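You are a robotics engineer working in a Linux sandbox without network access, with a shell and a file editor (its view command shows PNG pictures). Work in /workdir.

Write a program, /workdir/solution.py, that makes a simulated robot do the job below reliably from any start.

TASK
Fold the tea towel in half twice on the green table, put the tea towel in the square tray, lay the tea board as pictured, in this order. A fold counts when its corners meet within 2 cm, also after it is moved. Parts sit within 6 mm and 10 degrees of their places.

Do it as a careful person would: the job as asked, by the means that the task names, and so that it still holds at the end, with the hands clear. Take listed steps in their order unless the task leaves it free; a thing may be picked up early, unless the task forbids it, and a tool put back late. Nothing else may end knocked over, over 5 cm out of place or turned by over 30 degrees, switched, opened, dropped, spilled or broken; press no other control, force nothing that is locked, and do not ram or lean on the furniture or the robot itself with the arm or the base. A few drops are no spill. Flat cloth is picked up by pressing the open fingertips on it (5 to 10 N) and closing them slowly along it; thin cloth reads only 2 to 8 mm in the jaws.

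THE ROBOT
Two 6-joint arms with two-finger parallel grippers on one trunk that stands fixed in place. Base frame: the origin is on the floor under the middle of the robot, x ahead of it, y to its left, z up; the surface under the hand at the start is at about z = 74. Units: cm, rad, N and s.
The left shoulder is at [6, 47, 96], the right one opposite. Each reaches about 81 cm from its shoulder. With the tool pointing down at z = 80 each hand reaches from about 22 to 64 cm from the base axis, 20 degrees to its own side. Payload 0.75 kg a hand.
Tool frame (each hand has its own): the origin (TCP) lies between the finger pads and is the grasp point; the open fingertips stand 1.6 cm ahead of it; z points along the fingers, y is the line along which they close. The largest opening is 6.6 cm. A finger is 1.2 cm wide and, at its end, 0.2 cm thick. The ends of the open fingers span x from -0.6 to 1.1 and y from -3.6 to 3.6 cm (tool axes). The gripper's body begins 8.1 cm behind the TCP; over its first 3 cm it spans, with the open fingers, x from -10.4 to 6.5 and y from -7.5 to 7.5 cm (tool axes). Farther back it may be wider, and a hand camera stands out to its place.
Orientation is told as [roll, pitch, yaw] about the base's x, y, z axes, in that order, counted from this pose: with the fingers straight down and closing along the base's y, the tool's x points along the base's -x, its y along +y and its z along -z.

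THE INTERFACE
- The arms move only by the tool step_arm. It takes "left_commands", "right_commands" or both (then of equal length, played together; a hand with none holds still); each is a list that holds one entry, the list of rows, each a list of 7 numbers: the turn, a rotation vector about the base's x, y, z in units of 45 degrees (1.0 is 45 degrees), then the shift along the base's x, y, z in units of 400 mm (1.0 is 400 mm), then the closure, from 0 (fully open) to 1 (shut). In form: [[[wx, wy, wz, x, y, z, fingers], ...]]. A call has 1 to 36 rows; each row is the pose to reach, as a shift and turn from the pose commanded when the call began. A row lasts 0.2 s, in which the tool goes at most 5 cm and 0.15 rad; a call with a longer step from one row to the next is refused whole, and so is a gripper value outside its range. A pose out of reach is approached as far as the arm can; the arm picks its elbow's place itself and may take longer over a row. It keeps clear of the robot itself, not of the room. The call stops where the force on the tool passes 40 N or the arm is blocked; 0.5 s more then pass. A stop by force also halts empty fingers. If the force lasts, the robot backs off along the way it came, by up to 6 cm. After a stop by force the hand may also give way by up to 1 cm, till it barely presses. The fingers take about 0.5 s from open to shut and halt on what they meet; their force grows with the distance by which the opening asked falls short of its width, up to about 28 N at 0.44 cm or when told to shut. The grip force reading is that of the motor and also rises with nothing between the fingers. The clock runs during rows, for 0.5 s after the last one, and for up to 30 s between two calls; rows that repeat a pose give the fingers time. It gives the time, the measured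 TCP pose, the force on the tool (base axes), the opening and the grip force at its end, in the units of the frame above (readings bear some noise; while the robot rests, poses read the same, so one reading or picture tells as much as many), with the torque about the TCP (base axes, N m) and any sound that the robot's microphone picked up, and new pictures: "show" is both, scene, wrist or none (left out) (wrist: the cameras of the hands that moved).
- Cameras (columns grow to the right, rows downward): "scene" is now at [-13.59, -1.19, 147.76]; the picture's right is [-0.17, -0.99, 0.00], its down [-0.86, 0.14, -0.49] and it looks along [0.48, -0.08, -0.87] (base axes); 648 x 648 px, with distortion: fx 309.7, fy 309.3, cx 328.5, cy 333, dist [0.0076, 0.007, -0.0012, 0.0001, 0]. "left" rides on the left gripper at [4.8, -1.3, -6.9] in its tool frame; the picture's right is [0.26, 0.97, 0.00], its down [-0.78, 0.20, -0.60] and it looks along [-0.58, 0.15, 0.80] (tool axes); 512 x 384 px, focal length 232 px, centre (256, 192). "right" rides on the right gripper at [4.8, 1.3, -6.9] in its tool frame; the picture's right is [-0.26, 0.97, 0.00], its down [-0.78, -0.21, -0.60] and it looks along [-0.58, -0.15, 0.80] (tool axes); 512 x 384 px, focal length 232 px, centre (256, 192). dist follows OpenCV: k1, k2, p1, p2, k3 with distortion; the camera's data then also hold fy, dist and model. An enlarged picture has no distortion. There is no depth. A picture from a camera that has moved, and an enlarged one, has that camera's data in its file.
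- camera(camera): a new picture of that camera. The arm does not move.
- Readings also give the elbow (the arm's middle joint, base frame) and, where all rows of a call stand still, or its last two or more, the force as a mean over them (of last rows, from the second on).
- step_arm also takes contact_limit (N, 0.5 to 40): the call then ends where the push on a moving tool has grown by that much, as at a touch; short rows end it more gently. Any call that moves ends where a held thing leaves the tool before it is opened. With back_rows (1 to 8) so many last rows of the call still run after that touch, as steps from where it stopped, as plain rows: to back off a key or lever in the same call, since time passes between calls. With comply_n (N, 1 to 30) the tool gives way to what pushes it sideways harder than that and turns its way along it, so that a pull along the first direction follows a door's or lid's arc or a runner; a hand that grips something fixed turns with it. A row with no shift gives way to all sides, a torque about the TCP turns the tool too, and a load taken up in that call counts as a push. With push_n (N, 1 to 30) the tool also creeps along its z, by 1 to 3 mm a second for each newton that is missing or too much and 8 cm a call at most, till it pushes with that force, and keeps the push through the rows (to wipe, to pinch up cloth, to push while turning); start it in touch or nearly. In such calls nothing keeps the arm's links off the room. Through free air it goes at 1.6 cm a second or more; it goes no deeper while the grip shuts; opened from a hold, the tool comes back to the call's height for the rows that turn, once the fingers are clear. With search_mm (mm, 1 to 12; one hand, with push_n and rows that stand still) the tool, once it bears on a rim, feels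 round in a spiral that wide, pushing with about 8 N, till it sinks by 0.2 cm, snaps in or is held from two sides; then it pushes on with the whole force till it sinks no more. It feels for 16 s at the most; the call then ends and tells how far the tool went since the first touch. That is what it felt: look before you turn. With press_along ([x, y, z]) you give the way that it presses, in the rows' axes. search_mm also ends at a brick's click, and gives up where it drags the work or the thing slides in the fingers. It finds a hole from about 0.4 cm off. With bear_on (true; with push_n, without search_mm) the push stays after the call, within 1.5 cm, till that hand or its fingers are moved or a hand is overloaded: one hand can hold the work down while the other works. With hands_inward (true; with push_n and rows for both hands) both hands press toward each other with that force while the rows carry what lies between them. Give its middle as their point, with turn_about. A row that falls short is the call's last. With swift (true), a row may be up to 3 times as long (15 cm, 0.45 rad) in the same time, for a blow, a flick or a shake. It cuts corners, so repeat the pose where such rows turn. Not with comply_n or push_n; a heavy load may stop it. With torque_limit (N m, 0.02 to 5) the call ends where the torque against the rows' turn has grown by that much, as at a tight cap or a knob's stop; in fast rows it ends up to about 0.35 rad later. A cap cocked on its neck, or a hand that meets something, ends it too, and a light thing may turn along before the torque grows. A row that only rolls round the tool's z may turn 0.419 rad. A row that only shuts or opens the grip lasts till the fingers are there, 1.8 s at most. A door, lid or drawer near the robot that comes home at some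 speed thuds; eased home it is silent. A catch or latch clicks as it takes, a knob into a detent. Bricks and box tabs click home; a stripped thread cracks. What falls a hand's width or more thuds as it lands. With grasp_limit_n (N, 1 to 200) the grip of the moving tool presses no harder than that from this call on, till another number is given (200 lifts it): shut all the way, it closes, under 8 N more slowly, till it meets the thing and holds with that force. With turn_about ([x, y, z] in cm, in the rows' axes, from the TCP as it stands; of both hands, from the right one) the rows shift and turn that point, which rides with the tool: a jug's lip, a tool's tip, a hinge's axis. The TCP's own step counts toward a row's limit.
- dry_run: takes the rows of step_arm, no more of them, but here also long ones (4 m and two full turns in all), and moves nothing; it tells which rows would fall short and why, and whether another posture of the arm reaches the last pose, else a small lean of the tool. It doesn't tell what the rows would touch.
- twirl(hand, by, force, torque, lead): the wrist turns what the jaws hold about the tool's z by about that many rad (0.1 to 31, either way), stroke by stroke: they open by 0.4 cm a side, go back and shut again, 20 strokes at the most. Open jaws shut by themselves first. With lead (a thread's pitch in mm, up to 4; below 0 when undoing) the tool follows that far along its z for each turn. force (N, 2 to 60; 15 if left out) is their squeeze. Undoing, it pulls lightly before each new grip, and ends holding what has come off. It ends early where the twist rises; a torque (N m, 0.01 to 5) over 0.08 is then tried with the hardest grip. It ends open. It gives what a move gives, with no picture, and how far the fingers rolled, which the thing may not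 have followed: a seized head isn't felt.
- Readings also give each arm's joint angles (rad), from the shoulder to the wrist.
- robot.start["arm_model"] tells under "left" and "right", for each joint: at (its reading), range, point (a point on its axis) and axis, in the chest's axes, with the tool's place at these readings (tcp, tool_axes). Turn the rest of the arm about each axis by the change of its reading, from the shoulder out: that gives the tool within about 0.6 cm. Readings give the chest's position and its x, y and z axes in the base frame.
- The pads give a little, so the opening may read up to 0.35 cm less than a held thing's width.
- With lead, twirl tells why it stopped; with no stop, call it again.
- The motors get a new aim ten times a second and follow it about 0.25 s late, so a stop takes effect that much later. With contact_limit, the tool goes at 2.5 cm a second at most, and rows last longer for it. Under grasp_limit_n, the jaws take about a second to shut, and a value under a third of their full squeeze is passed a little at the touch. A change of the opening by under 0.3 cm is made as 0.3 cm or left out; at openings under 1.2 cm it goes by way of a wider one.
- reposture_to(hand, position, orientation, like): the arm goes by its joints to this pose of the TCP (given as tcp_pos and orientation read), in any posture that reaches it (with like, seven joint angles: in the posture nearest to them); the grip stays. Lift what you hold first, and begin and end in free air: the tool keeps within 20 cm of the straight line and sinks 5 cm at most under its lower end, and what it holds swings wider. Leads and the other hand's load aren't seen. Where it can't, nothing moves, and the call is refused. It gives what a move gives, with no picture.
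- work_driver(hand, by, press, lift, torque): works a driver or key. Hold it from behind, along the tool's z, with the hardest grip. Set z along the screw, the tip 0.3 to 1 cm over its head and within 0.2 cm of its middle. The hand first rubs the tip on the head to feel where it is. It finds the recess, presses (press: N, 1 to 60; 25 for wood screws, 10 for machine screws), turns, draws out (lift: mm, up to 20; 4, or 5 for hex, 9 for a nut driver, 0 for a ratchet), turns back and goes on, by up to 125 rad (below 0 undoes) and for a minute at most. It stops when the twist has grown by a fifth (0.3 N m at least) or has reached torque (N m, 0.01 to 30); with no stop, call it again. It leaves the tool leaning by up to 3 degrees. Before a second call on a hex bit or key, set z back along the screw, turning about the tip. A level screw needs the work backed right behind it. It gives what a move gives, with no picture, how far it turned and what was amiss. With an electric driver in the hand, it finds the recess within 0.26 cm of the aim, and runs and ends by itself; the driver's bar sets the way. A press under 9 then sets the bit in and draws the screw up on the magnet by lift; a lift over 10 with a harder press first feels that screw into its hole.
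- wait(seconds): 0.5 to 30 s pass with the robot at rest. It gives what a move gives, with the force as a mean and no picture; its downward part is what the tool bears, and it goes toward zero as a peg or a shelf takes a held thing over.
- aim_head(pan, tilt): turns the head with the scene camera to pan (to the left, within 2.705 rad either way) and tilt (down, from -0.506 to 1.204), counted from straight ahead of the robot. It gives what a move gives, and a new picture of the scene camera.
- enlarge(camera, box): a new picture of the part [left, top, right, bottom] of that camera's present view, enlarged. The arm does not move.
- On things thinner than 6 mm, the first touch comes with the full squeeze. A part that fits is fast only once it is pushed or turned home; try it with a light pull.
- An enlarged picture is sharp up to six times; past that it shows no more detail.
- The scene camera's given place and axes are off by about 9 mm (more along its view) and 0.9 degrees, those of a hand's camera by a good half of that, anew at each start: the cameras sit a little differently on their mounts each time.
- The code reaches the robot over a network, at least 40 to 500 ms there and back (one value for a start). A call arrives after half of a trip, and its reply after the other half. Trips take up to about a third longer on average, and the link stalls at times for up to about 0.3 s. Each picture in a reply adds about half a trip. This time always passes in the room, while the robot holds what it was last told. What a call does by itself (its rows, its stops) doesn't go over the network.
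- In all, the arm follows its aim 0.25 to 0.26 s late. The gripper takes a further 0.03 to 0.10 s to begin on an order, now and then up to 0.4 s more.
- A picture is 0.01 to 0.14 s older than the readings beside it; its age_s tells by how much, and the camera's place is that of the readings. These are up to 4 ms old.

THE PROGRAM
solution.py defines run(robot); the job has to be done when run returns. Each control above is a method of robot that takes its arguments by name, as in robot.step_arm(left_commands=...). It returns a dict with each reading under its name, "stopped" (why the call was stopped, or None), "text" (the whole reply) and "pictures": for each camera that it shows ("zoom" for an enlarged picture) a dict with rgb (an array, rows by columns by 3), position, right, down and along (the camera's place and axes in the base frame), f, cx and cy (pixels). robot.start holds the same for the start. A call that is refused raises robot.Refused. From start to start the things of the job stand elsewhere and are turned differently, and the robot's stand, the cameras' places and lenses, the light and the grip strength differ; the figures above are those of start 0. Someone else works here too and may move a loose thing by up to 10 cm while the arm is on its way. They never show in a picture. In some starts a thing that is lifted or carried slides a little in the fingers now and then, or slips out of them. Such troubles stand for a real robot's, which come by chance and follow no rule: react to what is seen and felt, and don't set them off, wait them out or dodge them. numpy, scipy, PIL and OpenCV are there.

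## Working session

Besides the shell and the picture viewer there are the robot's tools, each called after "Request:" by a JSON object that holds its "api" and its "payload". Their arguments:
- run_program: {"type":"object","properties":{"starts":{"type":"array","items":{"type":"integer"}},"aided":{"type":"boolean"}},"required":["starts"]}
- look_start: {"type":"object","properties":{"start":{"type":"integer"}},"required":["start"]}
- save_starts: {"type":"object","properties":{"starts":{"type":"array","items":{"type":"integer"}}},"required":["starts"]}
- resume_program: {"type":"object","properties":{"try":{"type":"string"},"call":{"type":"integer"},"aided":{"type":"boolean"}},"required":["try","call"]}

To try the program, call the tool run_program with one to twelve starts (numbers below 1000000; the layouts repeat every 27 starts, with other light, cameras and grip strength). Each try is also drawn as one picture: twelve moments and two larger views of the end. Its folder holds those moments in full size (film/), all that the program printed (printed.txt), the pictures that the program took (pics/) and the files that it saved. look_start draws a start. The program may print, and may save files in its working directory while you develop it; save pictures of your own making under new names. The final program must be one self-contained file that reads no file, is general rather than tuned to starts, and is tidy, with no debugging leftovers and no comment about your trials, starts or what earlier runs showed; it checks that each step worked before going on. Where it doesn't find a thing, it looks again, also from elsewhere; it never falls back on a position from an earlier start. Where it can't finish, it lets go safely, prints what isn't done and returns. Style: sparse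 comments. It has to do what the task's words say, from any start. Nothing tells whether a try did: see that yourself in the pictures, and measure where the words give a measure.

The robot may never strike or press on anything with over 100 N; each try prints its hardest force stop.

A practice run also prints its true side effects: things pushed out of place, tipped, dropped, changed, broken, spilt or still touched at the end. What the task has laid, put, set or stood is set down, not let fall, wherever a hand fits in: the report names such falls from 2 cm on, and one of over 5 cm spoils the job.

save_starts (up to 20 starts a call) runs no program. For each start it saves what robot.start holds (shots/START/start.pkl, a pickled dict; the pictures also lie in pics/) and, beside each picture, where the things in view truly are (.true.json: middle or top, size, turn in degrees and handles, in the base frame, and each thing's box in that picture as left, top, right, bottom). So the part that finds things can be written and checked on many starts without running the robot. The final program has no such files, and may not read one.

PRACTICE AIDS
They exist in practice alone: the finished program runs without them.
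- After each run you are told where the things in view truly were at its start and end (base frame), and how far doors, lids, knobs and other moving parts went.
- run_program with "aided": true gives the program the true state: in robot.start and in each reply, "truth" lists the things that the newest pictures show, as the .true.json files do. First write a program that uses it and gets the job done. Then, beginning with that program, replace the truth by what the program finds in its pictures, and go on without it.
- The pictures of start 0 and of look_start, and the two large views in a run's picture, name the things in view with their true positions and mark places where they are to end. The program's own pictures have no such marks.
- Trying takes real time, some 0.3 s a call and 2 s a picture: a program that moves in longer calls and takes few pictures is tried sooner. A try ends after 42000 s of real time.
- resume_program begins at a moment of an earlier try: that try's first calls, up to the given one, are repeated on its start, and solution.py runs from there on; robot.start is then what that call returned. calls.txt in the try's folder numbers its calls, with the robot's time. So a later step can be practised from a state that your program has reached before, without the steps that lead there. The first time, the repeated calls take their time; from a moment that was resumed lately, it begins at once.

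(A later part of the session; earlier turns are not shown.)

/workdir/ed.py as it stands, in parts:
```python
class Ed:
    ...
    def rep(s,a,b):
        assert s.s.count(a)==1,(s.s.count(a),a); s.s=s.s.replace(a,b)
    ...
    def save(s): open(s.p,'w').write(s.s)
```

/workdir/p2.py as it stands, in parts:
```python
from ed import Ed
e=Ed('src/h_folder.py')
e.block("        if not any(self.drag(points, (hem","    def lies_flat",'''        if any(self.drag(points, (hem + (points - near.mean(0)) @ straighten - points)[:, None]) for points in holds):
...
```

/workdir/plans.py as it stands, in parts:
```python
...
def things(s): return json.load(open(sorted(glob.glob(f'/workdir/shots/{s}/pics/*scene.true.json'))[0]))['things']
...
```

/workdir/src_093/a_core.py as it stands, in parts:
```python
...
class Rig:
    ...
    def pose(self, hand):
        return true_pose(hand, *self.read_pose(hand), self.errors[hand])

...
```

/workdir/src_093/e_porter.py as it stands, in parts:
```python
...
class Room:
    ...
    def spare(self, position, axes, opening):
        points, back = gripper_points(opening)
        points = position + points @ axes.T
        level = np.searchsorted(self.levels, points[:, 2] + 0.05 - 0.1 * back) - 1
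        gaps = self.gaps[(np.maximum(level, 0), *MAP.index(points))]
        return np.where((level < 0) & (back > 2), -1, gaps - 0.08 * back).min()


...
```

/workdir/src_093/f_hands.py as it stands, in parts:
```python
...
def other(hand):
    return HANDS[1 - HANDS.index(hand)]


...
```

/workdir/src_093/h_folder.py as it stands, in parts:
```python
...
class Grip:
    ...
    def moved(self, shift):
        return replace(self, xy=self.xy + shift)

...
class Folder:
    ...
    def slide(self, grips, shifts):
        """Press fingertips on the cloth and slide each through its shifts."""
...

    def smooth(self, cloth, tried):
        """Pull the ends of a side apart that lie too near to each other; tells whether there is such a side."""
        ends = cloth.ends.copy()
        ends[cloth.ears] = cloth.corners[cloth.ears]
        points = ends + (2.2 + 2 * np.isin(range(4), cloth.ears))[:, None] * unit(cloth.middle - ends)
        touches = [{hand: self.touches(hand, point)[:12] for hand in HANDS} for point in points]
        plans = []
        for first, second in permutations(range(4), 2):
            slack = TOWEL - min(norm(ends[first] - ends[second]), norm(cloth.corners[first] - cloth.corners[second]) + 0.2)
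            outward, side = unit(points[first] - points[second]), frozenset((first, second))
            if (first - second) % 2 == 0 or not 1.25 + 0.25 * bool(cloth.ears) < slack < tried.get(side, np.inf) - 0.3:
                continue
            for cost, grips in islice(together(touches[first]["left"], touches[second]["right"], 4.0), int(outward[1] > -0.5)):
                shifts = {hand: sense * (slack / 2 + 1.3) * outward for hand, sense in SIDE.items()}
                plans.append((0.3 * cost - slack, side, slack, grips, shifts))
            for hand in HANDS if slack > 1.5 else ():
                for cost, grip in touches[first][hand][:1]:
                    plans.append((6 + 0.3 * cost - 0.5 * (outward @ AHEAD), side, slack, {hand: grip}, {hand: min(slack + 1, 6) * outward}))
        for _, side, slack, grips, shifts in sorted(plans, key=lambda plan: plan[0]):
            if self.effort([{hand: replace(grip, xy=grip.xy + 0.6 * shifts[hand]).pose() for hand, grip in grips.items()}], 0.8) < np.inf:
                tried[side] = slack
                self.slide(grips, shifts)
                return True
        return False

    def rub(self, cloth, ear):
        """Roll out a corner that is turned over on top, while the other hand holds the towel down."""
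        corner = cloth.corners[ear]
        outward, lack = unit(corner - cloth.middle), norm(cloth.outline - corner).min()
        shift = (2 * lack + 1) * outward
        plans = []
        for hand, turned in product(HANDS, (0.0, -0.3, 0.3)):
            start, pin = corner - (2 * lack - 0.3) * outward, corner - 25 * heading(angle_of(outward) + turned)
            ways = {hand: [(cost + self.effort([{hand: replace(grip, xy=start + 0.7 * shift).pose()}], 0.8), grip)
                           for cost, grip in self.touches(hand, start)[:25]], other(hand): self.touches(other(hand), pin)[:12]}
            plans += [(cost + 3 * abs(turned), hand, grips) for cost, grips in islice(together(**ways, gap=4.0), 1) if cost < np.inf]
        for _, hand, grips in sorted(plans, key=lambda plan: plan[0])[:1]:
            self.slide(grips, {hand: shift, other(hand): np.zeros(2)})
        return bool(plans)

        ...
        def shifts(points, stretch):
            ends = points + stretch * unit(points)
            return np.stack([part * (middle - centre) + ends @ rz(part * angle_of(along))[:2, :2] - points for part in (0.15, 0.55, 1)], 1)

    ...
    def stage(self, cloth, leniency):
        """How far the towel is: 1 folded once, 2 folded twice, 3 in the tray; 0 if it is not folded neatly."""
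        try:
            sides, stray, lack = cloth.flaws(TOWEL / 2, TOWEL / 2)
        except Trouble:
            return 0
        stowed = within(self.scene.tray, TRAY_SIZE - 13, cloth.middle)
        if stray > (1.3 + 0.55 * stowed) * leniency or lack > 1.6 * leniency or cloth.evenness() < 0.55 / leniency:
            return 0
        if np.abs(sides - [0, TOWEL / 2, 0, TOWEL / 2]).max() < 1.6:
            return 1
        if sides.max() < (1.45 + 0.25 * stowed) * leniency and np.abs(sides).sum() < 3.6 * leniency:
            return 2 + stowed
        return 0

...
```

```bash
cd /workdir && cat > p3.py <<'E'
from ed import Ed
e=Ed('src/h_folder.py')
e.rep('''    def smooth(self, cloth, tried):''','''    def unhindered(self, grip, shift):
        """As much of a stroke as keeps the hand clear of other things."""
        return shift * next((part for part in (1, 0.85, 0.7) if self.room.spare(*grip.moved(part * shift).pose(), 0.8) > 0.3), 0.55)

    def smooth(self, cloth, tried):''')
e.rep("""                tried[side] = slack
                self.slide(grips, shifts)""","""                tried[side] = slack
                self.slide(grips, {hand: self.unhindered(grip, shifts[hand]) for hand, grip in grips.items()})""")
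e.rep("self.slide(grips, {hand: shift, other(hand): np.zeros(2)})","self.slide(grips, {hand: self.unhindered(grips[hand], shift), other(hand): np.zeros(2)})")
e.rep("or lack > 1.6 * leniency or","or lack > 1.9 * leniency or")
e.rep("np.abs(sides).sum() < 3.6 * leniency","np.abs(sides).sum() < 4.2 * leniency")
e.save()
E
python p3.py; timeout 400 python d29.py | cut -c1-150; cat src/a_core.py
```

```text
0.7 078_start40 [-0.1 -0.2  0.   0.3] stray 0.6 lack 0.8 ev 0.72 area 1.00 [1.14 0.81]
0.7 080_start82 [ 0.6  0.3  0.3 -0.4] stray 0.5 lack 0.8 ev 0.75 area 1.03 [1.4  0.91]
0.8 083_start54 [ 0.1  0.5 -0.  -0.9] stray 1.0 lack 0.6 ev 0.73 area 1.00 [1.5  0.74]
0.8 093_start134 [ 0.1 -0.3  0.1  0.2] stray 0.7 lack 1.1 ev 0.73 area 1.01 [1.45 0.98]
0.8 093_start142 [ 0.7  0.   0.1 -0.8] stray 0.5 lack 0.7 ev 0.77 area 1.00 [1.39 0.96]
0.9 089_start122 [ 0.2 -0.2  0.3  0.2] stray 0.5 lack 0.7 ev 0.78 area 1.03 [1.43 0.96]
0.9 093_start136 [ 0.8  0.   0.  -0.2] stray 0.6 lack 0.8 ev 0.76 area 1.03 [1.4  0.95]
0.9 093_start143 [ 1.3  0.3  0.8 -1.5] stray 0.8 lack 1.1 ev 0.78 area 1.03 [1.23 0.76]
1.1 090_start123 [-0.3 -0.4 -0.3 -0. ] stray 0.8 lack 0.9 ev 0.64 area 0.98 [1.3  0.95]
1.1 093_start139 [ 0.7  0.3  0.7 -0.6] stray 0.5 lack 0.7 ev 0.82 area 1.04 [1.23 0.93]
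1.1 093_start140 [-0.3 -0.1  0.4 -0.1] stray 0.9 lack 1.1 ev 0.64 area 0.99 [1.24 0.75]
1.2 080_start84 [-0.2  1.2 -0.7 -0.5] stray 1.6 lack 1.4 ev 0.60 area 1.00 [1.4  0.33]
1.2 089_start126 [ 0.1  0.4  0.7 -0.3] stray 0.5 lack 0.7 ev 0.78 area 1.03 [1.44 0.97]
1.3 093_start135 [ 0.4 -0.1  0.1 -0.1] stray 0.6 lack 0.9 ev 0.76 area 1.01 [1.23 0.97]
1.4 080_start106 [ 1.4 -0.3  1.  -0.5] stray 0.7 lack 0.9 ev 0.74 area 1.05 [1.23 0.89]
1.4 080_start86 [ 0.3 -0.1 -0.  -0.3] stray 0.3 lack 0.5 ev 0.73 area 1.00 [1.24 0.82]
1.4 088_start108 [0.2 0.1 0.5 0. ] stray 0.7 lack 1.1 ev 0.75 area 1.02 [1.48 0.9 ]
1.4 088_start117 [ 0.1  0.4  0.4 -0.7] stray 0.7 lack 1.0 ev 0.73 area 1.01 [1.35 0.92]
1.5 088_start116 [ 0.7  0.2  1.  -0.4] stray 0.5 lack 0.7 ev 0.74 area 1.06 [1.51 0.85]
1.6 088_start111 [ 0.1  0.4 -1.  -1.1] stray 1.8 lack 1.2 ev 0.60 area 0.95 [1.55 0.36]
1.6 088_start112 [ 1.1 -0.1  1.5 -0.2] stray 0.6 lack 1.0 ev 0.78 area 1.08 [1.43 0.89]
1.6 091_start123 [-2.2 -1.6  0.6 -1.8] stray 2.6 lack 0.2 ev 0.53 area 0.88 [1.11 0.91]
1.7 088_start110 [ 0.5  0.  -0.1  0.5] stray 0.5 lack 0.7 ev 0.72 area 1.05 [1.46 0.85]
1.7 093_start133 [ 0.5  0.3  0.8 -0.4] stray 0.7 lack 1.0 ev 0.76 area 1.05 [1.29 0.86]
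1.9 083_start54 [0.  3.  0.  1.8] stray 1.2 lack 1.0 ev 0.52 area 1.19 [1.16 0.75]
1.9 088_start118 [ 0.5 -1.3  0.4 -0.9] stray 0.3 lack 0.4 ev 0.72 area 0.96 [1.34 0.83]
2.0 080_start107 [ 0.3  0.  -0.5 -0.4] stray 0.9 lack 1.3 ev 0.67 area 0.98 [1.26 0.68]
2.3 080_start100 [-0.3  0.2 -0.3 -0.4] stray 1.2 lack 1.3 ev 0.71 area 0.98 [1.25 0.69]
2.5 083_start71 [ 0.3 -0.5  1.2 -1.7] stray 1.7 lack 0.6 ev 0.51 area 0.99 [1.66 0.38]
2.9 080_start101 [-0.2  0.9 -2.   2. ] stray 1.5 lack 2.3 ev 0.74 area 0.97 [1.18 0.58]
3.3 089_start120 [ 0.2 -0.9 -0.1 -1.2] stray 0.6 lack 0.9 ev 0.64 area 0.94 [1.14 0.75]
3.5 080_start81 [ 0.9  1.1 -0.4  0.3] stray 1.9 lack 3.0 ev 0.46 area 0.94 [0.93 0.67]
4.9 083_start61 [ 0.8  0.7  1.8 -1.3] stray 1.0 lack 1.2 ev 0.78 area 1.06 [0.78 0.64]
5.0 089_start130 [-0.5  0.3  1.2 -0.6] stray 0.6 lack 0.9 ev 0.71 area 1.01 [1.47 0.72]
5.7 089_start121 [-0.1 -1.6  1.   0.7] stray 0.9 lack 0.9 ev 0.68 area 1.00 [1.63 0.92]
6.3 089_start123 [ 1.2  0.  -0.1  0.1] stray 0.7 lack 1.0 ev 0.77 area 1.04 [0.96 0.75]
7.4 080_start99 [ 1.3  1.2 -1.5 -0.7] stray 1.7 lack 1.9 ev 0.59 area 0.95 [0.77 0.7 ]
16.3 078_start42 [ 2.7 -4.8 19.4  3.4] stray 4.7 lack 11.6 ev -0.03 area 0.92 [1.08 0.42]
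18.9 092_start123 [-0.4 -1.1  7.7  0.4] stray 3.8 lack 6.6 ev 0.03 area 0.98 [1.16 0.9 ]
22.1 083_start74 [ 1.3  3.7  1.5 -0.3] stray 1.3 lack 1.9 ev 0.49 area 1.19 [1.14 0.89]
"""Fold the tea towel twice, put it in the tray, then lay the tea board. Units: cm, rad, N."""
from dataclasses import dataclass, replace
from functools import cache, cached_property
from itertools import islice, permutations, product

import cv2
import numpy as np
from scipy import ndimage
from scipy.optimize import least_squares
from scipy.sparse import coo_matrix
from scipy.sparse.csgraph import dijkstra
from scipy.spatial.distance import cdist
from scipy.spatial.transform import Rotation

TABLE = 74.0
HANDS = ("left", "right")
SHOULDER = {"left": np.array([6.0, 47.0, 96.0]), "right": np.array([6.0, -47.0, 96.0])}
UPPER_ARM, FOREARM, HAND_LENGTH = 30.585, 30.0, 20.0
TIP = 1.6
JAW = 6.6
UP = np.array([0.0, 0.0, 1.0])
FINGERS_DOWN = np.diag([-1.0, 1.0, -1.0])
FLANGE = np.array([[0.0, 0.0, 1.0], [0.0, 1.0, 0.0], [-1.0, 0.0, 0.0]])
WORK_AREA = (16.0, -70.0), (90.0, 56.0)
PARK = {"left": np.array([30.0, 45.0, 104.0]), "right": np.array([26.0, -52.0, 104.0])}


class Trouble(Exception):
    """A step did not work out."""


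# ---------------------------------------------------------------- geometry

def norm(v):
    return np.linalg.norm(v, axis=-1)


def unit(v):
    return v / np.maximum(norm(v), 1e-9)[..., None]


def wrap(angle):
    return (angle + np.pi) % (2 * np.pi) - np.pi


def heading(angle):
    return np.stack([np.cos(angle), np.sin(angle)], -1)


def angle_of(v):
    return np.arctan2(v[..., 1], v[..., 0])


def left_of(direction):
    return np.stack([-direction[..., 1], direction[..., 0]], -1)


def at(xy, z):
    xy = np.asarray(xy, float)[..., :2]
    return np.concatenate([xy, np.broadcast_to(z, xy.shape[:-1])[..., None]], -1)


def turn(vector):
    return cv2.Rodrigues(np.array(vector, float))[0]


def turn_vector(matrix):
    return Rotation.from_matrix(matrix).as_rotvec()


def rx(a):
    return turn([a, 0, 0])


def ry(a):
    return turn([0, a, 0])


def rz(a):
    return turn([0, 0, a])


def tool(yaw, lean=0.0, toward=0.0):
    """Tool axes: turned by yaw about the vertical, then the fingers leant toward a heading."""
    return turn([lean * np.sin(toward), -lean * np.cos(toward), 0]) @ rz(yaw) @ FINGERS_DOWN


def bearing(hand, point):
    return angle_of(np.asarray(point)[:2] - SHOULDER[hand][:2])


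def lean_and_yaw(hand, position, axes):
    """Split tool axes into a lean vector and a yaw on the branch that the wrist can roll to."""
    side = np.cross(-UP, axes[:, 2])
    lean = unit(side) * np.arctan2(norm(side), -axes[2, 2])
    yaw = angle_of((turn(-lean) @ axes @ FINGERS_DOWN)[:, 0])
    q = inverse(hand, position, axes)
    middle = q[0] - 0.3 * q[5]
    return np.append(lean[:2], middle + wrap(yaw - middle))


def forward(hand, q):
    waist = rz(q[0])
    forearm = waist @ ry(q[1] + q[2] - np.pi / 2)
    wrist = SHOULDER[hand] + UPPER_ARM * (waist @ ry(q[1]))[:, 2] + FOREARM * forearm[:, 0]
    axes = forearm @ rx(q[3]) @ ry(q[4]) @ rx(q[5]) @ FLANGE
    return wrist + HAND_LENGTH * axes[:, 2], axes


def inverse(hand, position, axes):
    wrist = position - HAND_LENGTH * axes[:, 2] - SHOULDER[hand]
    waist = angle_of(wrist)
    cosine = (wrist @ wrist - UPPER_ARM ** 2 - FOREARM ** 2) / (2 * UPPER_ARM * FOREARM)
    elbow = np.arccos(np.clip(cosine, -1, 1))
    shoulder = (np.arctan2(norm(wrist[:2]), wrist[2])
                - np.arctan2(FOREARM * np.sin(elbow), UPPER_ARM + FOREARM * np.cos(elbow)))
    m = (rz(waist) @ ry(shoulder + elbow - np.pi / 2)).T @ axes @ FLANGE.T
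    return np.array([waist, shoulder, elbow, np.arctan2(m[1, 0], -m[2, 0]),
                     np.arccos(np.clip(m[0, 0], -1, 1)), np.arctan2(m[0, 1], m[0, 2])])


# An arm's errors: six encoder offsets, turn and shift of its camera, shift and tilt of its base, the shoulder's sag.
ARM_SPREAD = np.r_[0.012, 0.008, 0.008, 0.04, 0.03, 0.05, [0.007] * 3, [0.4] * 3, 0.45, 0.25, 0.12, 0.003, 0.003, 0.001]
ARM_USUAL = np.r_[np.zeros(17), 0.0015]


def joint_errors(q, errors):
    moment = np.sin(q[1]) + 0.7 * np.sin(q[1] + q[2]) + 0.2 * np.sin(q[1] + q[2] + q[4])
    return errors[:6] + [0, errors[17] * moment, 0, 0, 0, 0]


def true_pose(hand, position, axes, errors):
    q = inverse(hand, position, axes)
    position, axes = forward(hand, q + joint_errors(q, errors))
    tilt = turn([errors[15], errors[16], 0])
    return SHOULDER[hand] + errors[12:15] + tilt @ (position - SHOULDER[hand]), tilt @ axes


def nominal_pose(hand, position, axes, errors):
    tilt = turn([errors[15], errors[16], 0]).T
    q = inverse(hand, SHOULDER[hand] + tilt @ (position - SHOULDER[hand] - errors[12:15]), tilt @ axes)
    return forward(hand, q - joint_errors(q, errors))


def friction(q):
    """How far each joint trails its aim while it slides."""
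    return np.array([0.0027, 0.0128 + 0.0116 * abs(np.sin(q[1])), 0.008, 0.0015, 0.004, 0.0026])


def sag(q):
    return np.array([0.0, 0.03 * np.sin(q[1]), 0.0, 0.0, 0.0, 0.0])


def within_limits(aims):
    """Split the steps of all hands where one is too long for a row."""
    split = {hand: rows[:1] for hand, rows in aims.items()}
    for k in range(len(next(iter(aims.values()))) - 1):
        steps = {hand: (rows[k + 1][0] - rows[k][0], turn_vector(rows[k + 1][1] @ rows[k][1].T))
                 for hand, rows in aims.items()}
        count = 1 + int(max(max(norm(shift) / 4.9, norm(spin) / 0.147) for shift, spin in steps.values()))
        for hand, (shift, spin) in steps.items():
            position, axes, _ = aims[hand][k]
            split[hand] += [(position + part * shift, turn(part * spin) @ axes, aims[hand][k + 1][2])
                            for part in np.arange(1, count + 1) / count]
    return split


def strain(hand, position, axes, twist=1.0):
    """How near a pose is to the arm's limits: 0 is easy, above 1 is out of reach."""
    q = inverse(hand, position, axes)
    stretch = norm(position - HAND_LENGTH * axes[:, 2] - SHOULDER[hand])
    return max(0.0, (stretch - 55) / 4.3, (21 - stretch) / 4, (q[1] - 1.25) / 0.14, (abs(q[3]) - twist) / 0.6,
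               (q[4] - 1.8) / 0.27, (0.45 - q[4]) / 0.25, (abs(q[5]) - 2.0 - 0.2 * twist) / 0.6)


def lean_to_reach(hand, point, stretch=58.0):
    """The least outward lean that brings the TCP to a point."""
    toward = bearing(hand, point)
    for lean in np.arange(0, 1.3, 0.02):
        if norm(point - HAND_LENGTH * tool(0, lean, toward)[:, 2] - SHOULDER[hand]) < stretch:
            break
    return lean


# ---------------------------------------------------------------- pictures

class View:
    """A picture with its pinhole camera; axes holds right, down and along as columns."""

    def __init__(self, rgb, f, centre, position, axes, green=None):
        self.rgb, self.f, self.centre = rgb, f, np.asarray(centre, float)
        self.position, self.axes, self.green = position, axes, green

    @classmethod
    def of(cls, picture):
        u, _, v = np.linalg.svd(np.stack([picture[k] for k in ("right", "down", "along")], 1))
        return cls(picture["rgb"], picture["f"], [picture["cx"] - 0.5, picture["cy"] - 0.5],
                   np.array(picture["position"], float), u @ v)

    def placed(self, position, axes, green=None):
        return View(self.rgb, self.f, self.centre, position, axes, green)

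    def table_colour(self):
        colours = Grid(*WORK_AREA, 0.5).rectify(self, self.rgb, TABLE).reshape(-1, 3).astype(np.float32)
        red, green, blue = colours.T
        return np.median(colours[(2 * green > 1.06 * (red + blue)) & (green > 0.95 * red) & (green > 40)], 0) + 2

    @cached_property
    def levels(self):
        """Log colours, with the green table at zero."""
        return np.log((cv2.GaussianBlur(self.rgb.astype(np.float32), (0, 0), 1.0) + 2) / self.green)

    @cached_property
    def tones(self):
        light = self.levels[..., 1]
        red, blue = self.levels[..., 0] - light, self.levels[..., 2] - light
        grey = (red > 0.06) & (red < 0.3) & (blue > -0.08) & (blue < 0.3)
        clay = (red > 0.4) & (red + blue > 0.33)
        cloth = (red + blue > 0.12) & (red < 0.26) & (blue > 0.0)
        masks = {"green": np.hypot(red, blue) < 0.085, "clay": clay, "dark clay": clay & (light < -1.45),
                 "wood": (blue < -0.25) & (np.abs(red + blue) < 0.2), "white": grey & (light > -0.45),
                 "steel": grey | ((light < -1.2) & (red < 0.4) & (blue > -0.1)), "cloth": cloth,
                 "blue": cloth & (blue > 0.125), "navy": cloth & (blue > 0.33), "lit": light > -0.4,
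                 "seen": self.rgb.max(-1) > 0}
        return {name: mask.astype(np.float32) for name, mask in masks.items()}

    def project(self, points):
        local = (points - self.position) @ self.axes
        return self.centre + self.f * local[..., :2] / np.maximum(local[..., 2:], 0.1)

    def ray(self, pixels):
        return at((np.asarray(pixels) - self.centre) / self.f, 1.0) @ self.axes.T

    def on_plane(self, pixels, z):
        rays = self.ray(pixels)
        return self.position + rays * ((z - self.position[2]) / np.minimum(rays[..., 2:], -1e-3))

    def pixels_per_cm(self, points):
        return self.f / np.maximum((points - self.position) @ self.axes[:, 2], 0.1)

    def inside(self, pixels, margin=1):
        return np.all((pixels >= margin) & (pixels < np.array(self.rgb.shape[1::-1]) - 1 - margin), -1)


def sample(image, pixels):
    pixels = np.asarray(pixels, np.float32)
    return cv2.remap(image, pixels[..., 0], pixels[..., 1], cv2.INTER_LINEAR)


def disc(radius):
    size = 2 * int(round(radius)) + 1
    return cv2.getStructuringElement(cv2.MORPH_ELLIPSE, (size, size))


def grown(mask, radius):
    return cv2.dilate(np.uint8(mask), disc(radius)) > 0


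def shrunk(mask, radius):
    return cv2.erode(np.uint8(mask), disc(radius)) > 0


class Grid:
    """A patch of a level plane as an array: rows along x, columns along y."""

    def __init__(self, low, high, step):
        self.low, self.step = np.asarray(low, float), step
        axes = [np.arange(a, b, step) for a, b in zip(low, high)]
        self.xy = np.stack(np.meshgrid(*axes, indexing="ij"), -1)
        self.shape = self.xy.shape[:2]

    def rectify(self, view, image, z):
        return sample(image, view.project(at(self.xy, z)))

    def read(self, image, xy):
        index = (np.asarray(xy)[..., :2] - self.low) / self.step
        flat = ndimage.map_coordinates(image, index.reshape(-1, 2).T, order=1)
        return flat.reshape(index.shape[:-1])

    def index(self, xy):
        index = np.round((np.asarray(xy)[..., :2] - self.low) / self.step).astype(int)
        return tuple(np.moveaxis(np.clip(index, 0, np.array(self.shape) - 1), -1, 0))

    def distance_to(self, mask):
        return cv2.distanceTransform(np.uint8(~mask), cv2.DIST_L2, cv2.DIST_MASK_PRECISE).clip(0, 1e3) * self.step

    def outline(self, mask):
        return self.low + self.step * cv2.convexHull(np.argwhere(mask).astype(np.int32))[:, 0]

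    def peak(self, image):
        return self.xy[np.unravel_index(np.argmax(image), self.shape)]

    def ring_mean(self, image, inner, outer):
        n = int(outer / self.step) + 1
        radius = np.hypot(*np.mgrid[-n:n + 1, -n:n + 1]) * self.step
        kernel = ((radius >= inner) & (radius <= outer)).astype(np.float32)
        return cv2.filter2D(image.astype(np.float32), -1, kernel / kernel.sum(), borderType=cv2.BORDER_CONSTANT)


# ---------------------------------------------------------------- the robot

class Rig:
    """The robot in true coordinates: readings and commands pass through the calibration."""

    def __init__(self, robot):
        self.robot, self.reading = robot, robot.start
        self.errors = {hand: ARM_USUAL for hand in HANDS}
        self.head_errors = np.zeros(6)
        self.closure = {hand: 0.0 for hand in HANDS}
        self.aim = {hand: self.joints(hand) - sag(self.joints(hand)) for hand in HANDS}
        self.lens = {name: View.of(picture) for name, picture in robot.start["pictures"].items()}
        self.green = {name: view.table_colour() for name, view in self.lens.items()}
        self.mount = {}
        for hand in HANDS:
            position, axes = self.read_pose(hand)
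            self.mount[hand] = (axes.T @ (self.lens[hand].position - position), axes.T @ self.lens[hand].axes)

    def read_pose(self, hand):
        axes = Rotation.from_euler("xyz", self.reading[hand + "_orientation"]).as_matrix() @ FINGERS_DOWN
        return np.array(self.reading[hand + "_tcp_pos"]), axes

    def pose(self, hand):
        return true_pose(hand, *self.read_pose(hand), self.errors[hand])

    def position(self, hand):
        return self.pose(hand)[0]

    def axes(self, hand):
        return self.pose(hand)[1]

    def opening(self, hand):
        return self.reading[hand + "_opening"]

    def true_camera(self, camera, view, errors=None):
        """Where a camera really is, given the place that came with its picture."""
        if camera == "scene":
            errors = self.head_errors if errors is None else errors
            return view.position + errors[3:], turn(errors[:3]) @ view.axes
        errors = self.errors[camera] if errors is None else errors
        offset, turned = self.mount[camera]
        axes = view.axes @ turned.T
        position, axes = true_pose(camera, view.position - axes @ offset, axes, errors)
        return position + axes @ (offset + errors[9:12]), axes @ turned @ turn(errors[6:9])

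    def calibrated(self, camera, view):
        return view.placed(*self.true_camera(camera, view), self.green[camera])

    def camera_now(self, camera):
        lens = self.lens[camera]
        if camera != "scene":
            position, axes = self.read_pose(camera)
            lens = lens.placed(position + axes @ self.mount[camera][0], axes @ self.mount[camera][1])
        return self.calibrated(camera, lens)

    def aim_head(self, pan, tilt):
        self.reading = self.robot.aim_head(pan=pan, tilt=tilt)
        self.lens["scene"] = View.of(self.reading["pictures"]["scene"])

    def raw_look(self, camera, points, margin=0.0):
        """A picture enlarged on some points, with a margin in cm round them."""
        lens = self.camera_now(camera)
        size = np.array(lens.rgb.shape[1::-1])
        points = np.reshape(points, (-1, 3))
        pixels, pad = lens.project(points), margin * lens.pixels_per_cm(points)[:, None]
        low, high = (pixels - pad).min(0), (pixels + pad).max(0)
        box = size * np.clip(np.max((high - low) / size), 1 / 6, 1)
        if box[0] > 0.9 * size[0] and camera != "scene":
            return View.of(self.robot.camera(camera=camera)["pictures"][camera])
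        corner = np.clip((low + high - box) / 2, 0, size - box)
        reply = self.robot.enlarge(camera=camera, box=[int(v) for v in (*corner, *(corner + box))])
        return View.of(reply["pictures"]["zoom"])

    def look(self, camera, points, margin=0.0):
        return self.calibrated(camera, self.raw_look(camera, points, margin))

    def raw_panorama(self):
        """The whole work area as one sharp picture of the scene camera."""
        tiles = [self.raw_look("scene", at([[21, y + 19], [21, y - 19], [96, y]], TABLE), 2) for y in (-44, -6, 32)]
        f = max(tile.f for tile in tiles)
        lows = [-tile.centre * f / tile.f for tile in tiles]
        highs = [low + np.array(tile.rgb.shape[1::-1]) * f / tile.f for low, tile in zip(lows, tiles)]
        origin = np.min(lows, 0)
        size = tuple((np.max(highs, 0) - origin).astype(int).tolist())
        canvas = np.zeros((size[1], size[0], 3), np.uint8)
        for tile, low in zip(tiles, lows):
            affine = np.c_[np.eye(2) * f / tile.f, low - origin]
            covered = cv2.warpAffine(np.full(tile.rgb.shape[:2], 255, np.uint8), affine, size) == 255
            canvas[covered] = cv2.warpAffine(tile.rgb, affine, size)[covered]
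        return View(canvas, f, -origin, tiles[0].position, tiles[0].axes)

    def joints(self, hand):
        return inverse(hand, *self.read_pose(hand))

    def play(self, tracks, **options):
        """Run rows of true (position, axes, closure) for one or both hands; tells why it stopped."""
        before = {hand: self.joints(hand) for hand in tracks}
        aims, ends = {}, {}
        for hand, rows in tracks.items():
            q = before[hand]
            slack = np.clip(q - sag(q) - self.aim[hand], -friction(q), friction(q))
            aims[hand] = [(*forward(hand, q - slack - sag(q)), self.closure[hand])]
            for position, axes, closure in rows:
                last, q = q, inverse(hand, *nominal_pose(hand, position, axes, self.errors[hand]))
                slack = np.clip(slack - 8 * wrap(q - last), -friction(q), friction(q))
                aims[hand].append((*forward(hand, q - slack - sag(q)), closure))
            ends[hand] = q, slack
        stopped = self.send(within_limits(aims), options)
        for hand in tracks:
            q, (end, slack) = self.joints(hand), ends[hand]
            slid = (np.abs(q - before[hand]) > 0.004) & (np.abs(slack) >= friction(end)) | ("push_n" in options)
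            self.aim[hand] = q - sag(q) - np.clip(slack + ~slid * (q - end), -friction(q), friction(q))
        return stopped

    def send(self, aims, options):
        for first in range(0, len(next(iter(aims.values()))) - 1, 36):
            commands = {}
            for hand, rows in aims.items():
                (position, axes, _), *rows = rows[first:first + 37]
                commands[hand + "_commands"] = [[
                    [*(turn_vector(a @ axes.T) / (np.pi / 4)).tolist(), *((p - position) / 40).tolist(),
                     float(np.clip(closure, 0, 1))] for p, a, closure in rows]]
                self.closure[hand] = rows[-1][2]
            self.reading = self.robot.step_arm(**commands, **options)
            if self.reading["stopped"]:
                return self.reading["stopped"]
        return None

    def move(self, goals, speed=4.2, spin=0.125, rows=1, **options):
        """Go through waypoints (position, axes, opening) in straight lines; None keeps a value."""
        state = {}
        for hand in goals:
            position, axes = self.pose(hand)
            state[hand] = np.r_[position, lean_and_yaw(hand, position, axes), self.closure[hand]]
        tracks = {hand: [] for hand in goals}
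        for waypoints in zip(*goals.values()):
            ends = {}
            for hand, (position, axes, opening) in zip(goals, waypoints):
                end = ends[hand] = state[hand].copy()
                if position is not None:
                    end[:3] = position
                if axes is not None:
                    end[3:6] = lean_and_yaw(hand, end[:3], axes)
                if opening is not None:
                    end[6] = 1 - opening / JAW
            count = int(np.ceil(max(rows, *(max(norm((ends[h] - state[h])[:3]) / speed,
                                                norm((ends[h] - state[h])[3:6]) / spin) for h in goals))))
            for hand in goals:
                for s in np.linspace(state[hand], ends[hand], count + 1)[1:]:
                    tracks[hand].append((s[:3], turn([s[3], s[4], 0]) @ tool(s[5]), s[6]))
            state = ends
        return self.play(tracks, **options)

    def go(self, hand, position=None, axes=None, opening=None, **options):
        return self.move({hand: [(position, axes, opening)]}, **options)

    def park(self, hands=HANDS):
        goals = {}
        for hand in hands:
            position = self.position(hand)
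            raised = at(position, max(position[2], 92))
            goals[hand] = [(raised, None, None), (PARK[hand], tool(bearing(hand, PARK[hand])), JAW)]
        self.move(goals)
```

```bash
cd /workdir && cat src/d_scene.py; sed -n 64,169p src/e_porter.py
```

```text
# ---------------------------------------------------------------- what stands where

TRAY_SIZE = np.array([21.5, 21.5])
TRAY_FLOOR, TRAY_RIM, BOARD_RIM = TABLE + 0.5, TABLE + 3.0, TABLE + 2.2
SQUARE = np.array([[1.0, 1.0], [-1.0, 1.0], [-1.0, -1.0], [1.0, -1.0]]) / 2
FOLDING_SIZE = np.array([36.0, 33.0])
MAP = Grid(*WORK_AREA, 0.4)
OWN_BODY = 82.3 * (MAP.xy[..., 0] < 18.3)


def within(place, size, xy):
    return np.all(np.abs((xy[..., :2] - place[:2]) @ rz(place[2])[:2, :2]) <= size / 2, -1)


def enclosing_box(points):
    """Place (x, y, yaw) and size of the least rectangle round some points, with its shorter side first."""
    centre, size, degrees = cv2.minAreaRect(np.float32(points))
    return np.append(centre, np.radians(degrees + 90 * (size[0] > size[1]))), np.sort(size)


def wooden_box(view, size):
    grid = Grid(*WORK_AREA, 0.15)
    wood = grown(shrunk(grid.rectify(view, view.tones["wood"], TABLE + 1.3) > 0.5, 1), 1)
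    broad = grown(shrunk(ndimage.binary_fill_holes(grown(wood, 3)), 17), 22)
    for part in (wood & broad, wood):
        labels, _ = ndimage.label(grown(part, 3))
        for label in np.flatnonzero(np.bincount(labels[part]) * grid.step ** 2 > 100):
            place, sides = enclosing_box(grid.outline(part & (labels == label)))
            if np.all((sides > size - 1.5) & (sides < size + 3.5)):
                return place
    return None


def edge_colours(view, board):
    """The colours of a band along the board's edge."""
    xy = Grid(-BOARD_SIZE / 2 - 0.4, BOARD_SIZE / 2 + 0.4, 0.2).xy
    band = xy[~within(np.zeros(3), BOARD_SIZE - 2.6, xy)]
    return sample(view.levels, view.project(at(on_board(board, band), BOARD_RIM))[None])[0]


def towel_patch(view, grid, others, ground, z):
    """The cells that the towel covers: its checks, and the white between them."""
    cloth, blue, navy, lit = (ground & (grid.rectify(view, view.tones[tone] * ~others, z) > 0.5)
                              for tone in ("cloth", "blue", "navy", "lit"))
    checked = np.min([grid.ring_mean(mask, 0, 4.5) for mask in (navy, blue & ~navy & lit, cloth & ~blue)], 0)
    if checked.max() < 0.07:
        return np.zeros(grid.shape, bool)
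    speck = 0.25 / grid.step
    near = grid.distance_to(grown(shrunk(blue, speck), speck)) < 2.2
    labels, _ = ndimage.label(near & shrunk(grown(cloth, speck), speck))
    totals = np.bincount(labels[checked > checked.max() / 2])
    return ndimage.binary_fill_holes(labels == 1 + np.argmax(totals[1:]))


class Scene:
    """The board, the tray, the tea things, the towel and whatever else is in the way, as last seen."""

    def __init__(self, rig, board, view):
        self.rig, self.board, self.tray = rig, board, None
        self.board_box, self.board_edge = wooden_box(view, BOARD_SIZE), edge_colours(view, board)
        self.loose, self.laid = [], []
        self.study(view)

    def survey(self):
        self.rig.park()
        self.study(self.rig.calibrated("scene", self.rig.raw_panorama()))

    def study(self, view):
        self.view = view
        self.follow_board(view)
        tray = wooden_box(view, TRAY_SIZE)
        self.tray = self.tray if tray is None else tray
        if self.tray is None:
            raise Trouble("the tray is not in sight")
        self.loose = []
        known = self.spot(view, *WORK_AREA)
        self.ground = self.table_top(view)
        self.towel = towel_patch(view, MAP, known, self.ground, TABLE + 0.3)
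        for place, size, top in ((self.board, BOARD_SIZE, BOARD_RIM), (self.tray, TRAY_SIZE, TRAY_RIM)):
            box = on_board(place, SQUARE * (size + 0.6))
            known |= fill_hull(np.zeros(known.shape, np.uint8), view.project(np.r_[at(box, TABLE), at(box, top)])) > 0
        self.map_clutter(view, known)

    def follow_board(self, view):
        """Move the board and what is laid on it to where its edge looks as it did at first."""
        def misfit(board):
            return np.minimum(norm(edge_colours(view, board) - self.board_edge), 0.4).mean()

        board, box = self.board, wooden_box(view, BOARD_SIZE)
        if box is not None and self.board_box is not None:
            turned = wrap(2 * (box[2] - self.board_box[2])) / 2
            moved = np.append(on_board(np.append(box[:2], turned), board[:2] - self.board_box[:2]), board[2] + turned)
            board = min(board, moved, key=misfit)
        for size in 0.3 * 0.6 ** np.arange(6):
            board = min((board + size * np.array(step) for step in product((0, -1, 1), (0, -1, 1), (0, -0.07, 0.07))), key=misfit)
        if norm((board - self.board) * [1, 1, 12]) > 0.07:
            motion = np.append(board[:2], board[2] - self.board[2])
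            for thing in self.laid:
                thing.foot, thing.yaw = on_board(motion, thing.foot - at(self.board, 0.0)), thing.yaw + motion[2]
            self.board, self.board_box = board, box

    def missing(self, kind):
        return kind.count - sum(thing.kind is kind for thing in self.loose + self.laid)

    def pixels_of_things(self, view):
        pixels = np.zeros(view.rgb.shape[:2], bool)
        for thing in self.laid + self.loose:
            pixels |= silhouette(view, thing) > 0
        return pixels

    def spot(self, view, low, high):
        """Add the things that a view shows and that are not known yet; gives the pixels of all known ones."""
        known = self.pixels_of_things(view)
        found = [thing for kind in KINDS if self.missing(kind) for thing in find(view, kind, low, high, TABLE)]
        for thing in found:
            thing.proof -= 0.15 * (thing.kind is LID)
        for thing in sorted(found, key=lambda thing: -thing.proof):
            pixels = silhouette(view, thing) > 0
            if thing.proof > 0.6 and self.missing(thing.kind) and known[pixels].mean() < 0.5:
                rim = thing.kind.to_rim
                raised = at(view.on_plane(view.project(thing.foot + rim), DECK + rim[2]), DECK)
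                if within(self.board, BOARD_SIZE, raised):
                    thing.foot = raised
                self.loose.append(thing)
                known |= pixels
        return grown(known, 3)

    def table_top(self, view):
        green = shrunk(MAP.rectify(view, view.tones["green"] * view.tones["lit"], TABLE) > 0.5, 2)
        labels, _ = ndimage.label(green)
        green &= np.bincount(labels[green], minlength=labels.max() + 1)[labels] > 300
        top = np.argwhere(grown(green, 2) | within(self.board, BOARD_SIZE, MAP.xy))[:, ::-1]
        return fill_hull(np.zeros(MAP.shape, np.uint8), top) > 0

    def front_edge(self, y):
        column = MAP.index([0, y])[1]
        return MAP.xy[np.argmax(self.ground[:, column]), column, 0]

    def map_clutter(self, view, known):
        """The heights of unknown things, as far as their silhouettes allow."""
        strange = np.float32(grown(shrunk((view.tones["green"] == 0) & ~known, 2), 2))
        column = shrunk(self.ground, 3) & (MAP.rectify(view, view.tones["seen"], TABLE) > 0.5)
        rise = np.zeros(MAP.shape)
        for height in np.arange(0.3, 16):
            column &= MAP.rectify(view, 1 - strange, TABLE + height) < 0.5
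            rise += column
        self.clutter = TABLE + np.where(grown(self.towel, 2), 0, np.where(rise > 15, 30, np.minimum(rise, 8)))

    def floor(self, xy):
        if within(self.board, BOARD_SIZE, xy):
            return DECK
        return TRAY_FLOOR if within(self.tray, TRAY_SIZE, xy) else TABLE

    def heights(self, without=(), towel=4.0):
        heights = TABLE + self.towel * np.minimum(0.5 + MAP.distance_to(~self.towel), towel)
        heights = np.max([heights, self.clutter, OWN_BODY], 0)
        for place, size, rim, floor in ((self.board, BOARD_SIZE, BOARD_RIM, DECK),
                                        (self.tray, TRAY_SIZE, TRAY_RIM, TRAY_FLOOR)):
            level = np.where(within(place, size - 1.8, MAP.xy), floor, rim)
            heights = np.maximum(heights, level * within(place, size, MAP.xy))
        for thing in self.loose + self.laid:
            if thing not in without:
                heights = np.maximum(heights, np.maximum(body_heights(thing), limb_heights(thing)))
        return heights

    def folding_place(self):
        """The middle of the patch of table that suits both hands best and needs the least clearing."""
        window = tuple(int(side / MAP.step) | 1 for side in FOLDING_SIZE[::-1])
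        blocked = (self.heights(self.loose, towel=0) > TABLE) | ~self.ground
        cost = 300 * (1 - cv2.blur(np.float32(~blocked), window, borderType=cv2.BORDER_CONSTANT))
        cost += 0.2 * np.abs(MAP.xy[..., 0] - 44) + 0.1 * np.abs(MAP.xy[..., 1])
        for thing in self.loose:
            cost += 0.5 * within(at(thing.foot, 0.0), FOLDING_SIZE + 2 * thing.kind.span, MAP.xy)
        return MAP.peak(-cv2.GaussianBlur(cost, (0, 0), 1.5))


def body_heights(thing):
    radii, heights = np.array(thing.kind.outline[::-1]).T
    widest = np.argmax(radii) + 1
    distance = norm(MAP.xy - thing.foot[:2])
    return (thing.foot[2] + np.interp(distance, radii[:widest], heights[:widest])) * (distance < radii.max())


def limb_heights(thing):
    limbs = thing.kind is POT and within(np.append(thing.foot[:2], thing.yaw), np.array([13.0, 1.2]), MAP.xy)
    return (thing.foot[2] + 5.3) * limbs * np.ones(MAP.shape)
def limb_grasps(hand, pot):
    """Poses that pinch the pot's handle or its spout, each with a cost."""
    limb = at(heading(pot.yaw), 0.0)
    for lean, off, side in product(LEANS[2:], (0.0, -0.25, 0.25, -0.5, 0.5), (1, -1)):
        along = tool(0, lean, bearing(hand, pot.foot) + off)[:, 2]
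        facing, normal = unit(at(along, 0.0)) @ limb, np.cross(UP, limb)
        grasps = [(0.0, (4.6 + 0.7 * facing ** 2) * limb + 4.65 * UP, np.cross(limb, along))] if facing < 0.6 else []
        grasps += [(0.5, 4.1 * UP - 5.15 * limb, normal - (normal @ along) * along)] if facing > 0.7 else []
        for cost, point, closing in grasps:
            closing = side * unit(closing)
            axes = np.c_[np.cross(closing, along), closing, along]
            yield cost + 2 * lean + abs(off) + 2 * (1 - abs(facing)), pot.foot + point + (0.9 - TIP) * along, axes


def plan_pull(scene, hand, pot):
    """The pose and the shift that draw the pot toward a hand's shoulder over free table, or None."""
    heights = scene.heights([pot])
    room, own, gap = Room(heights), Room(np.maximum(body_heights(pot), TABLE)), MAP.distance_to(heights > TABLE)
    spine, radii = pot.foot[:2] + np.outer([-5.2, -3, 0, 3, 5.8], heading(pot.yaw)), np.array([0.7, 1.2, POT.radius, 1.0, 0.8])
    shifts = [-length * heading(bearing(hand, pot.foot) + off) for length in range(4, 15) for off in np.arange(-0.9, 1, 0.3)]
    shifts = [shift for shift in shifts if shrunk(scene.ground, 4.5 / MAP.step)[MAP.index(pot.foot[:2] + shift)]
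              and all(np.all(gap[MAP.index(spine + part * shift)] > radii + 1.2 * part) for part in (0.25, 0.5, 0.75, 1))]
    grasps = [(cost + 2 * strain(hand, position, axes, 1.6) ** 2, position, axes) for cost, position, axes in limb_grasps(hand, pot)
              if own.spare(position, axes, LIMB_JAWS) > 0.1 and strain(hand, position, axes, 1.6) < 1]
    for shift in sorted(shifts, key=lambda shift: max(norm((pot.foot - SHOULDER[hand])[:2] + shift), 61) + 0.1 * norm(shift)):
        for _, position, axes in sorted(grasps, key=lambda grasp: grasp[0]):
            if all(room.spare(position + at(part * shift, 0.0), axes, LIMB_JAWS) > 0.4 for part in (0, 0.33, 0.67, 1)):
                return position, axes, at(shift, 0.0)
    return None


@dataclass
class Plan:
    cost: float
    hand: str
    lean: float
    taking: float   # the hand's yaw from the thing's own, where it is taken and where it is set down
    setting: float


def best_plan(kind, taking, setting):
    """Join the grasp costs of both hands at two places. The pot keeps its yaw in the hand."""
    plans = []
    for hand in HANDS:
        if kind is POT:
            total = taking[hand] + setting[hand]
            row, first = np.unravel_index(np.argmin(total), total.shape)
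            last = first
        else:
            total = taking[hand].min(1) + setting[hand].min(1)
            row = np.argmin(total)
            first, last = np.argmin(taking[hand][row]), np.argmin(setting[hand][row])
        plans.append(Plan(total.min(), hand, LEANS[row], YAWS[first], YAWS[last]))
    return min(plans, key=lambda plan: plan.cost)


def shortest_way(cost, start, end):
    """The cheapest way over the map, smoothed, in steps of about 1 cm."""
    cost = cost[::2, ::2]
    node = np.arange(cost.size).reshape(cost.shape)
    pairs = [(node[:-1], node[1:]), (node[:, :-1], node[:, 1:]), (node[:-1, :-1], node[1:, 1:]),
             (node[:-1, 1:], node[1:, :-1])]
    a, b = (np.concatenate([pair[k].ravel() for pair in pairs]) for k in (0, 1))
    xy = MAP.xy[::2, ::2].reshape(-1, 2)
    graph = coo_matrix((norm(xy[a] - xy[b]) * (cost.flat[a] + cost.flat[b]), (a, b)), shape=(cost.size,) * 2)
    first, last = (np.argmin(norm(xy - point[:2])) for point in (start, end))
    onward = dijkstra(graph, directed=False, indices=last, return_predecessors=True)[1]
    nodes = [first]
    while nodes[-1] != last:
        nodes.append(onward[nodes[-1]])
    way = np.vstack([start[:2], xy[nodes][1:-1], end[:2]])
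    straight = np.linspace(way[0], way[-1], len(way))
    way[1:-1] = (straight + ndimage.gaussian_filter1d(way - straight, 1.5, axis=0))[1:-1]
    return way


def carry_route(scene, thing, place, plan):
    """Waypoints that keep a held thing low, round what stands in the way where that is possible."""
    hand, kind = plan.hand, thing.kind
    heights = scene.heights([thing], towel=6.5).astype(np.float32)
    tall = heights > TABLE + 20
    heights[tall] = TABLE
    radius = norm(MAP.xy - SHOULDER[hand][:2])
    ends = [norm((end.foot - SHOULDER[hand])[:2]) for end in (thing, place)]
    awkward = np.maximum(radius - max(*ends, 55), 0) + np.maximum(min(*ends, 27 + 20 * np.sin(plan.lean)) - radius, 0)
    rise = cv2.dilate(heights, disc((kind.span + 2.4) / MAP.step)) - TABLE
    awkward += 3 * np.maximum(13 - MAP.distance_to(tall), 0) + 2 * ~shrunk(scene.ground, 6)
    way = shortest_way(1 + 0.3 * rise ** 2 + 5 * awkward, thing.foot, place.foot)
    offs = [wrap(end.yaw + yaw - bearing(hand, end.foot)) for end, yaw in ((thing, plan.taking), (place, plan.setting))]
    count = int(max(len(way) / 3.2, abs(offs[1] - offs[0]) / 0.1)) + 2
    way = np.stack([np.interp(np.linspace(0, len(way) - 1, count), np.arange(len(way)), v) for v in way.T], 1)
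    padded = cv2.dilate(heights, disc(1.2 / MAP.step))
    body = np.vstack([at(radius * CIRCLE[::4], 0.0) for radius in np.arange(0.1, kind.radius + 0.2, 0.7)])
    poses, needs = [], []
    for xy, off in zip(way, np.linspace(*offs, count)):
        yaw = bearing(hand, xy) + off
        position, axes = grasp_pose(Thing(kind, at(xy, 0.0), yaw - plan.taking), plan.lean, yaw)
        points = [at(xy, 0.0) + body, position + gripper_points(kind.hold(plan.lean).width)[0] @ axes.T]
        for limb in POT_LIMBS if kind is POT else ():
            points.append(at(xy + limb[:, :1] * heading(yaw - plan.taking), limb[:, 1] - 0.8))
        points = np.vstack(points)
        poses.append((position, axes))
        needs.append(np.max(padded[MAP.index(points)] - points[:, 2]) + 1.7)
    needs = ndimage.maximum_filter1d(needs, 3)
    needs = np.max([need - 2.5 * np.abs(np.arange(count) - k) for k, need in enumerate(needs)], 0)
    return [(position + need * UP, axes, None) for (position, axes), need in zip(poses, needs)]
```

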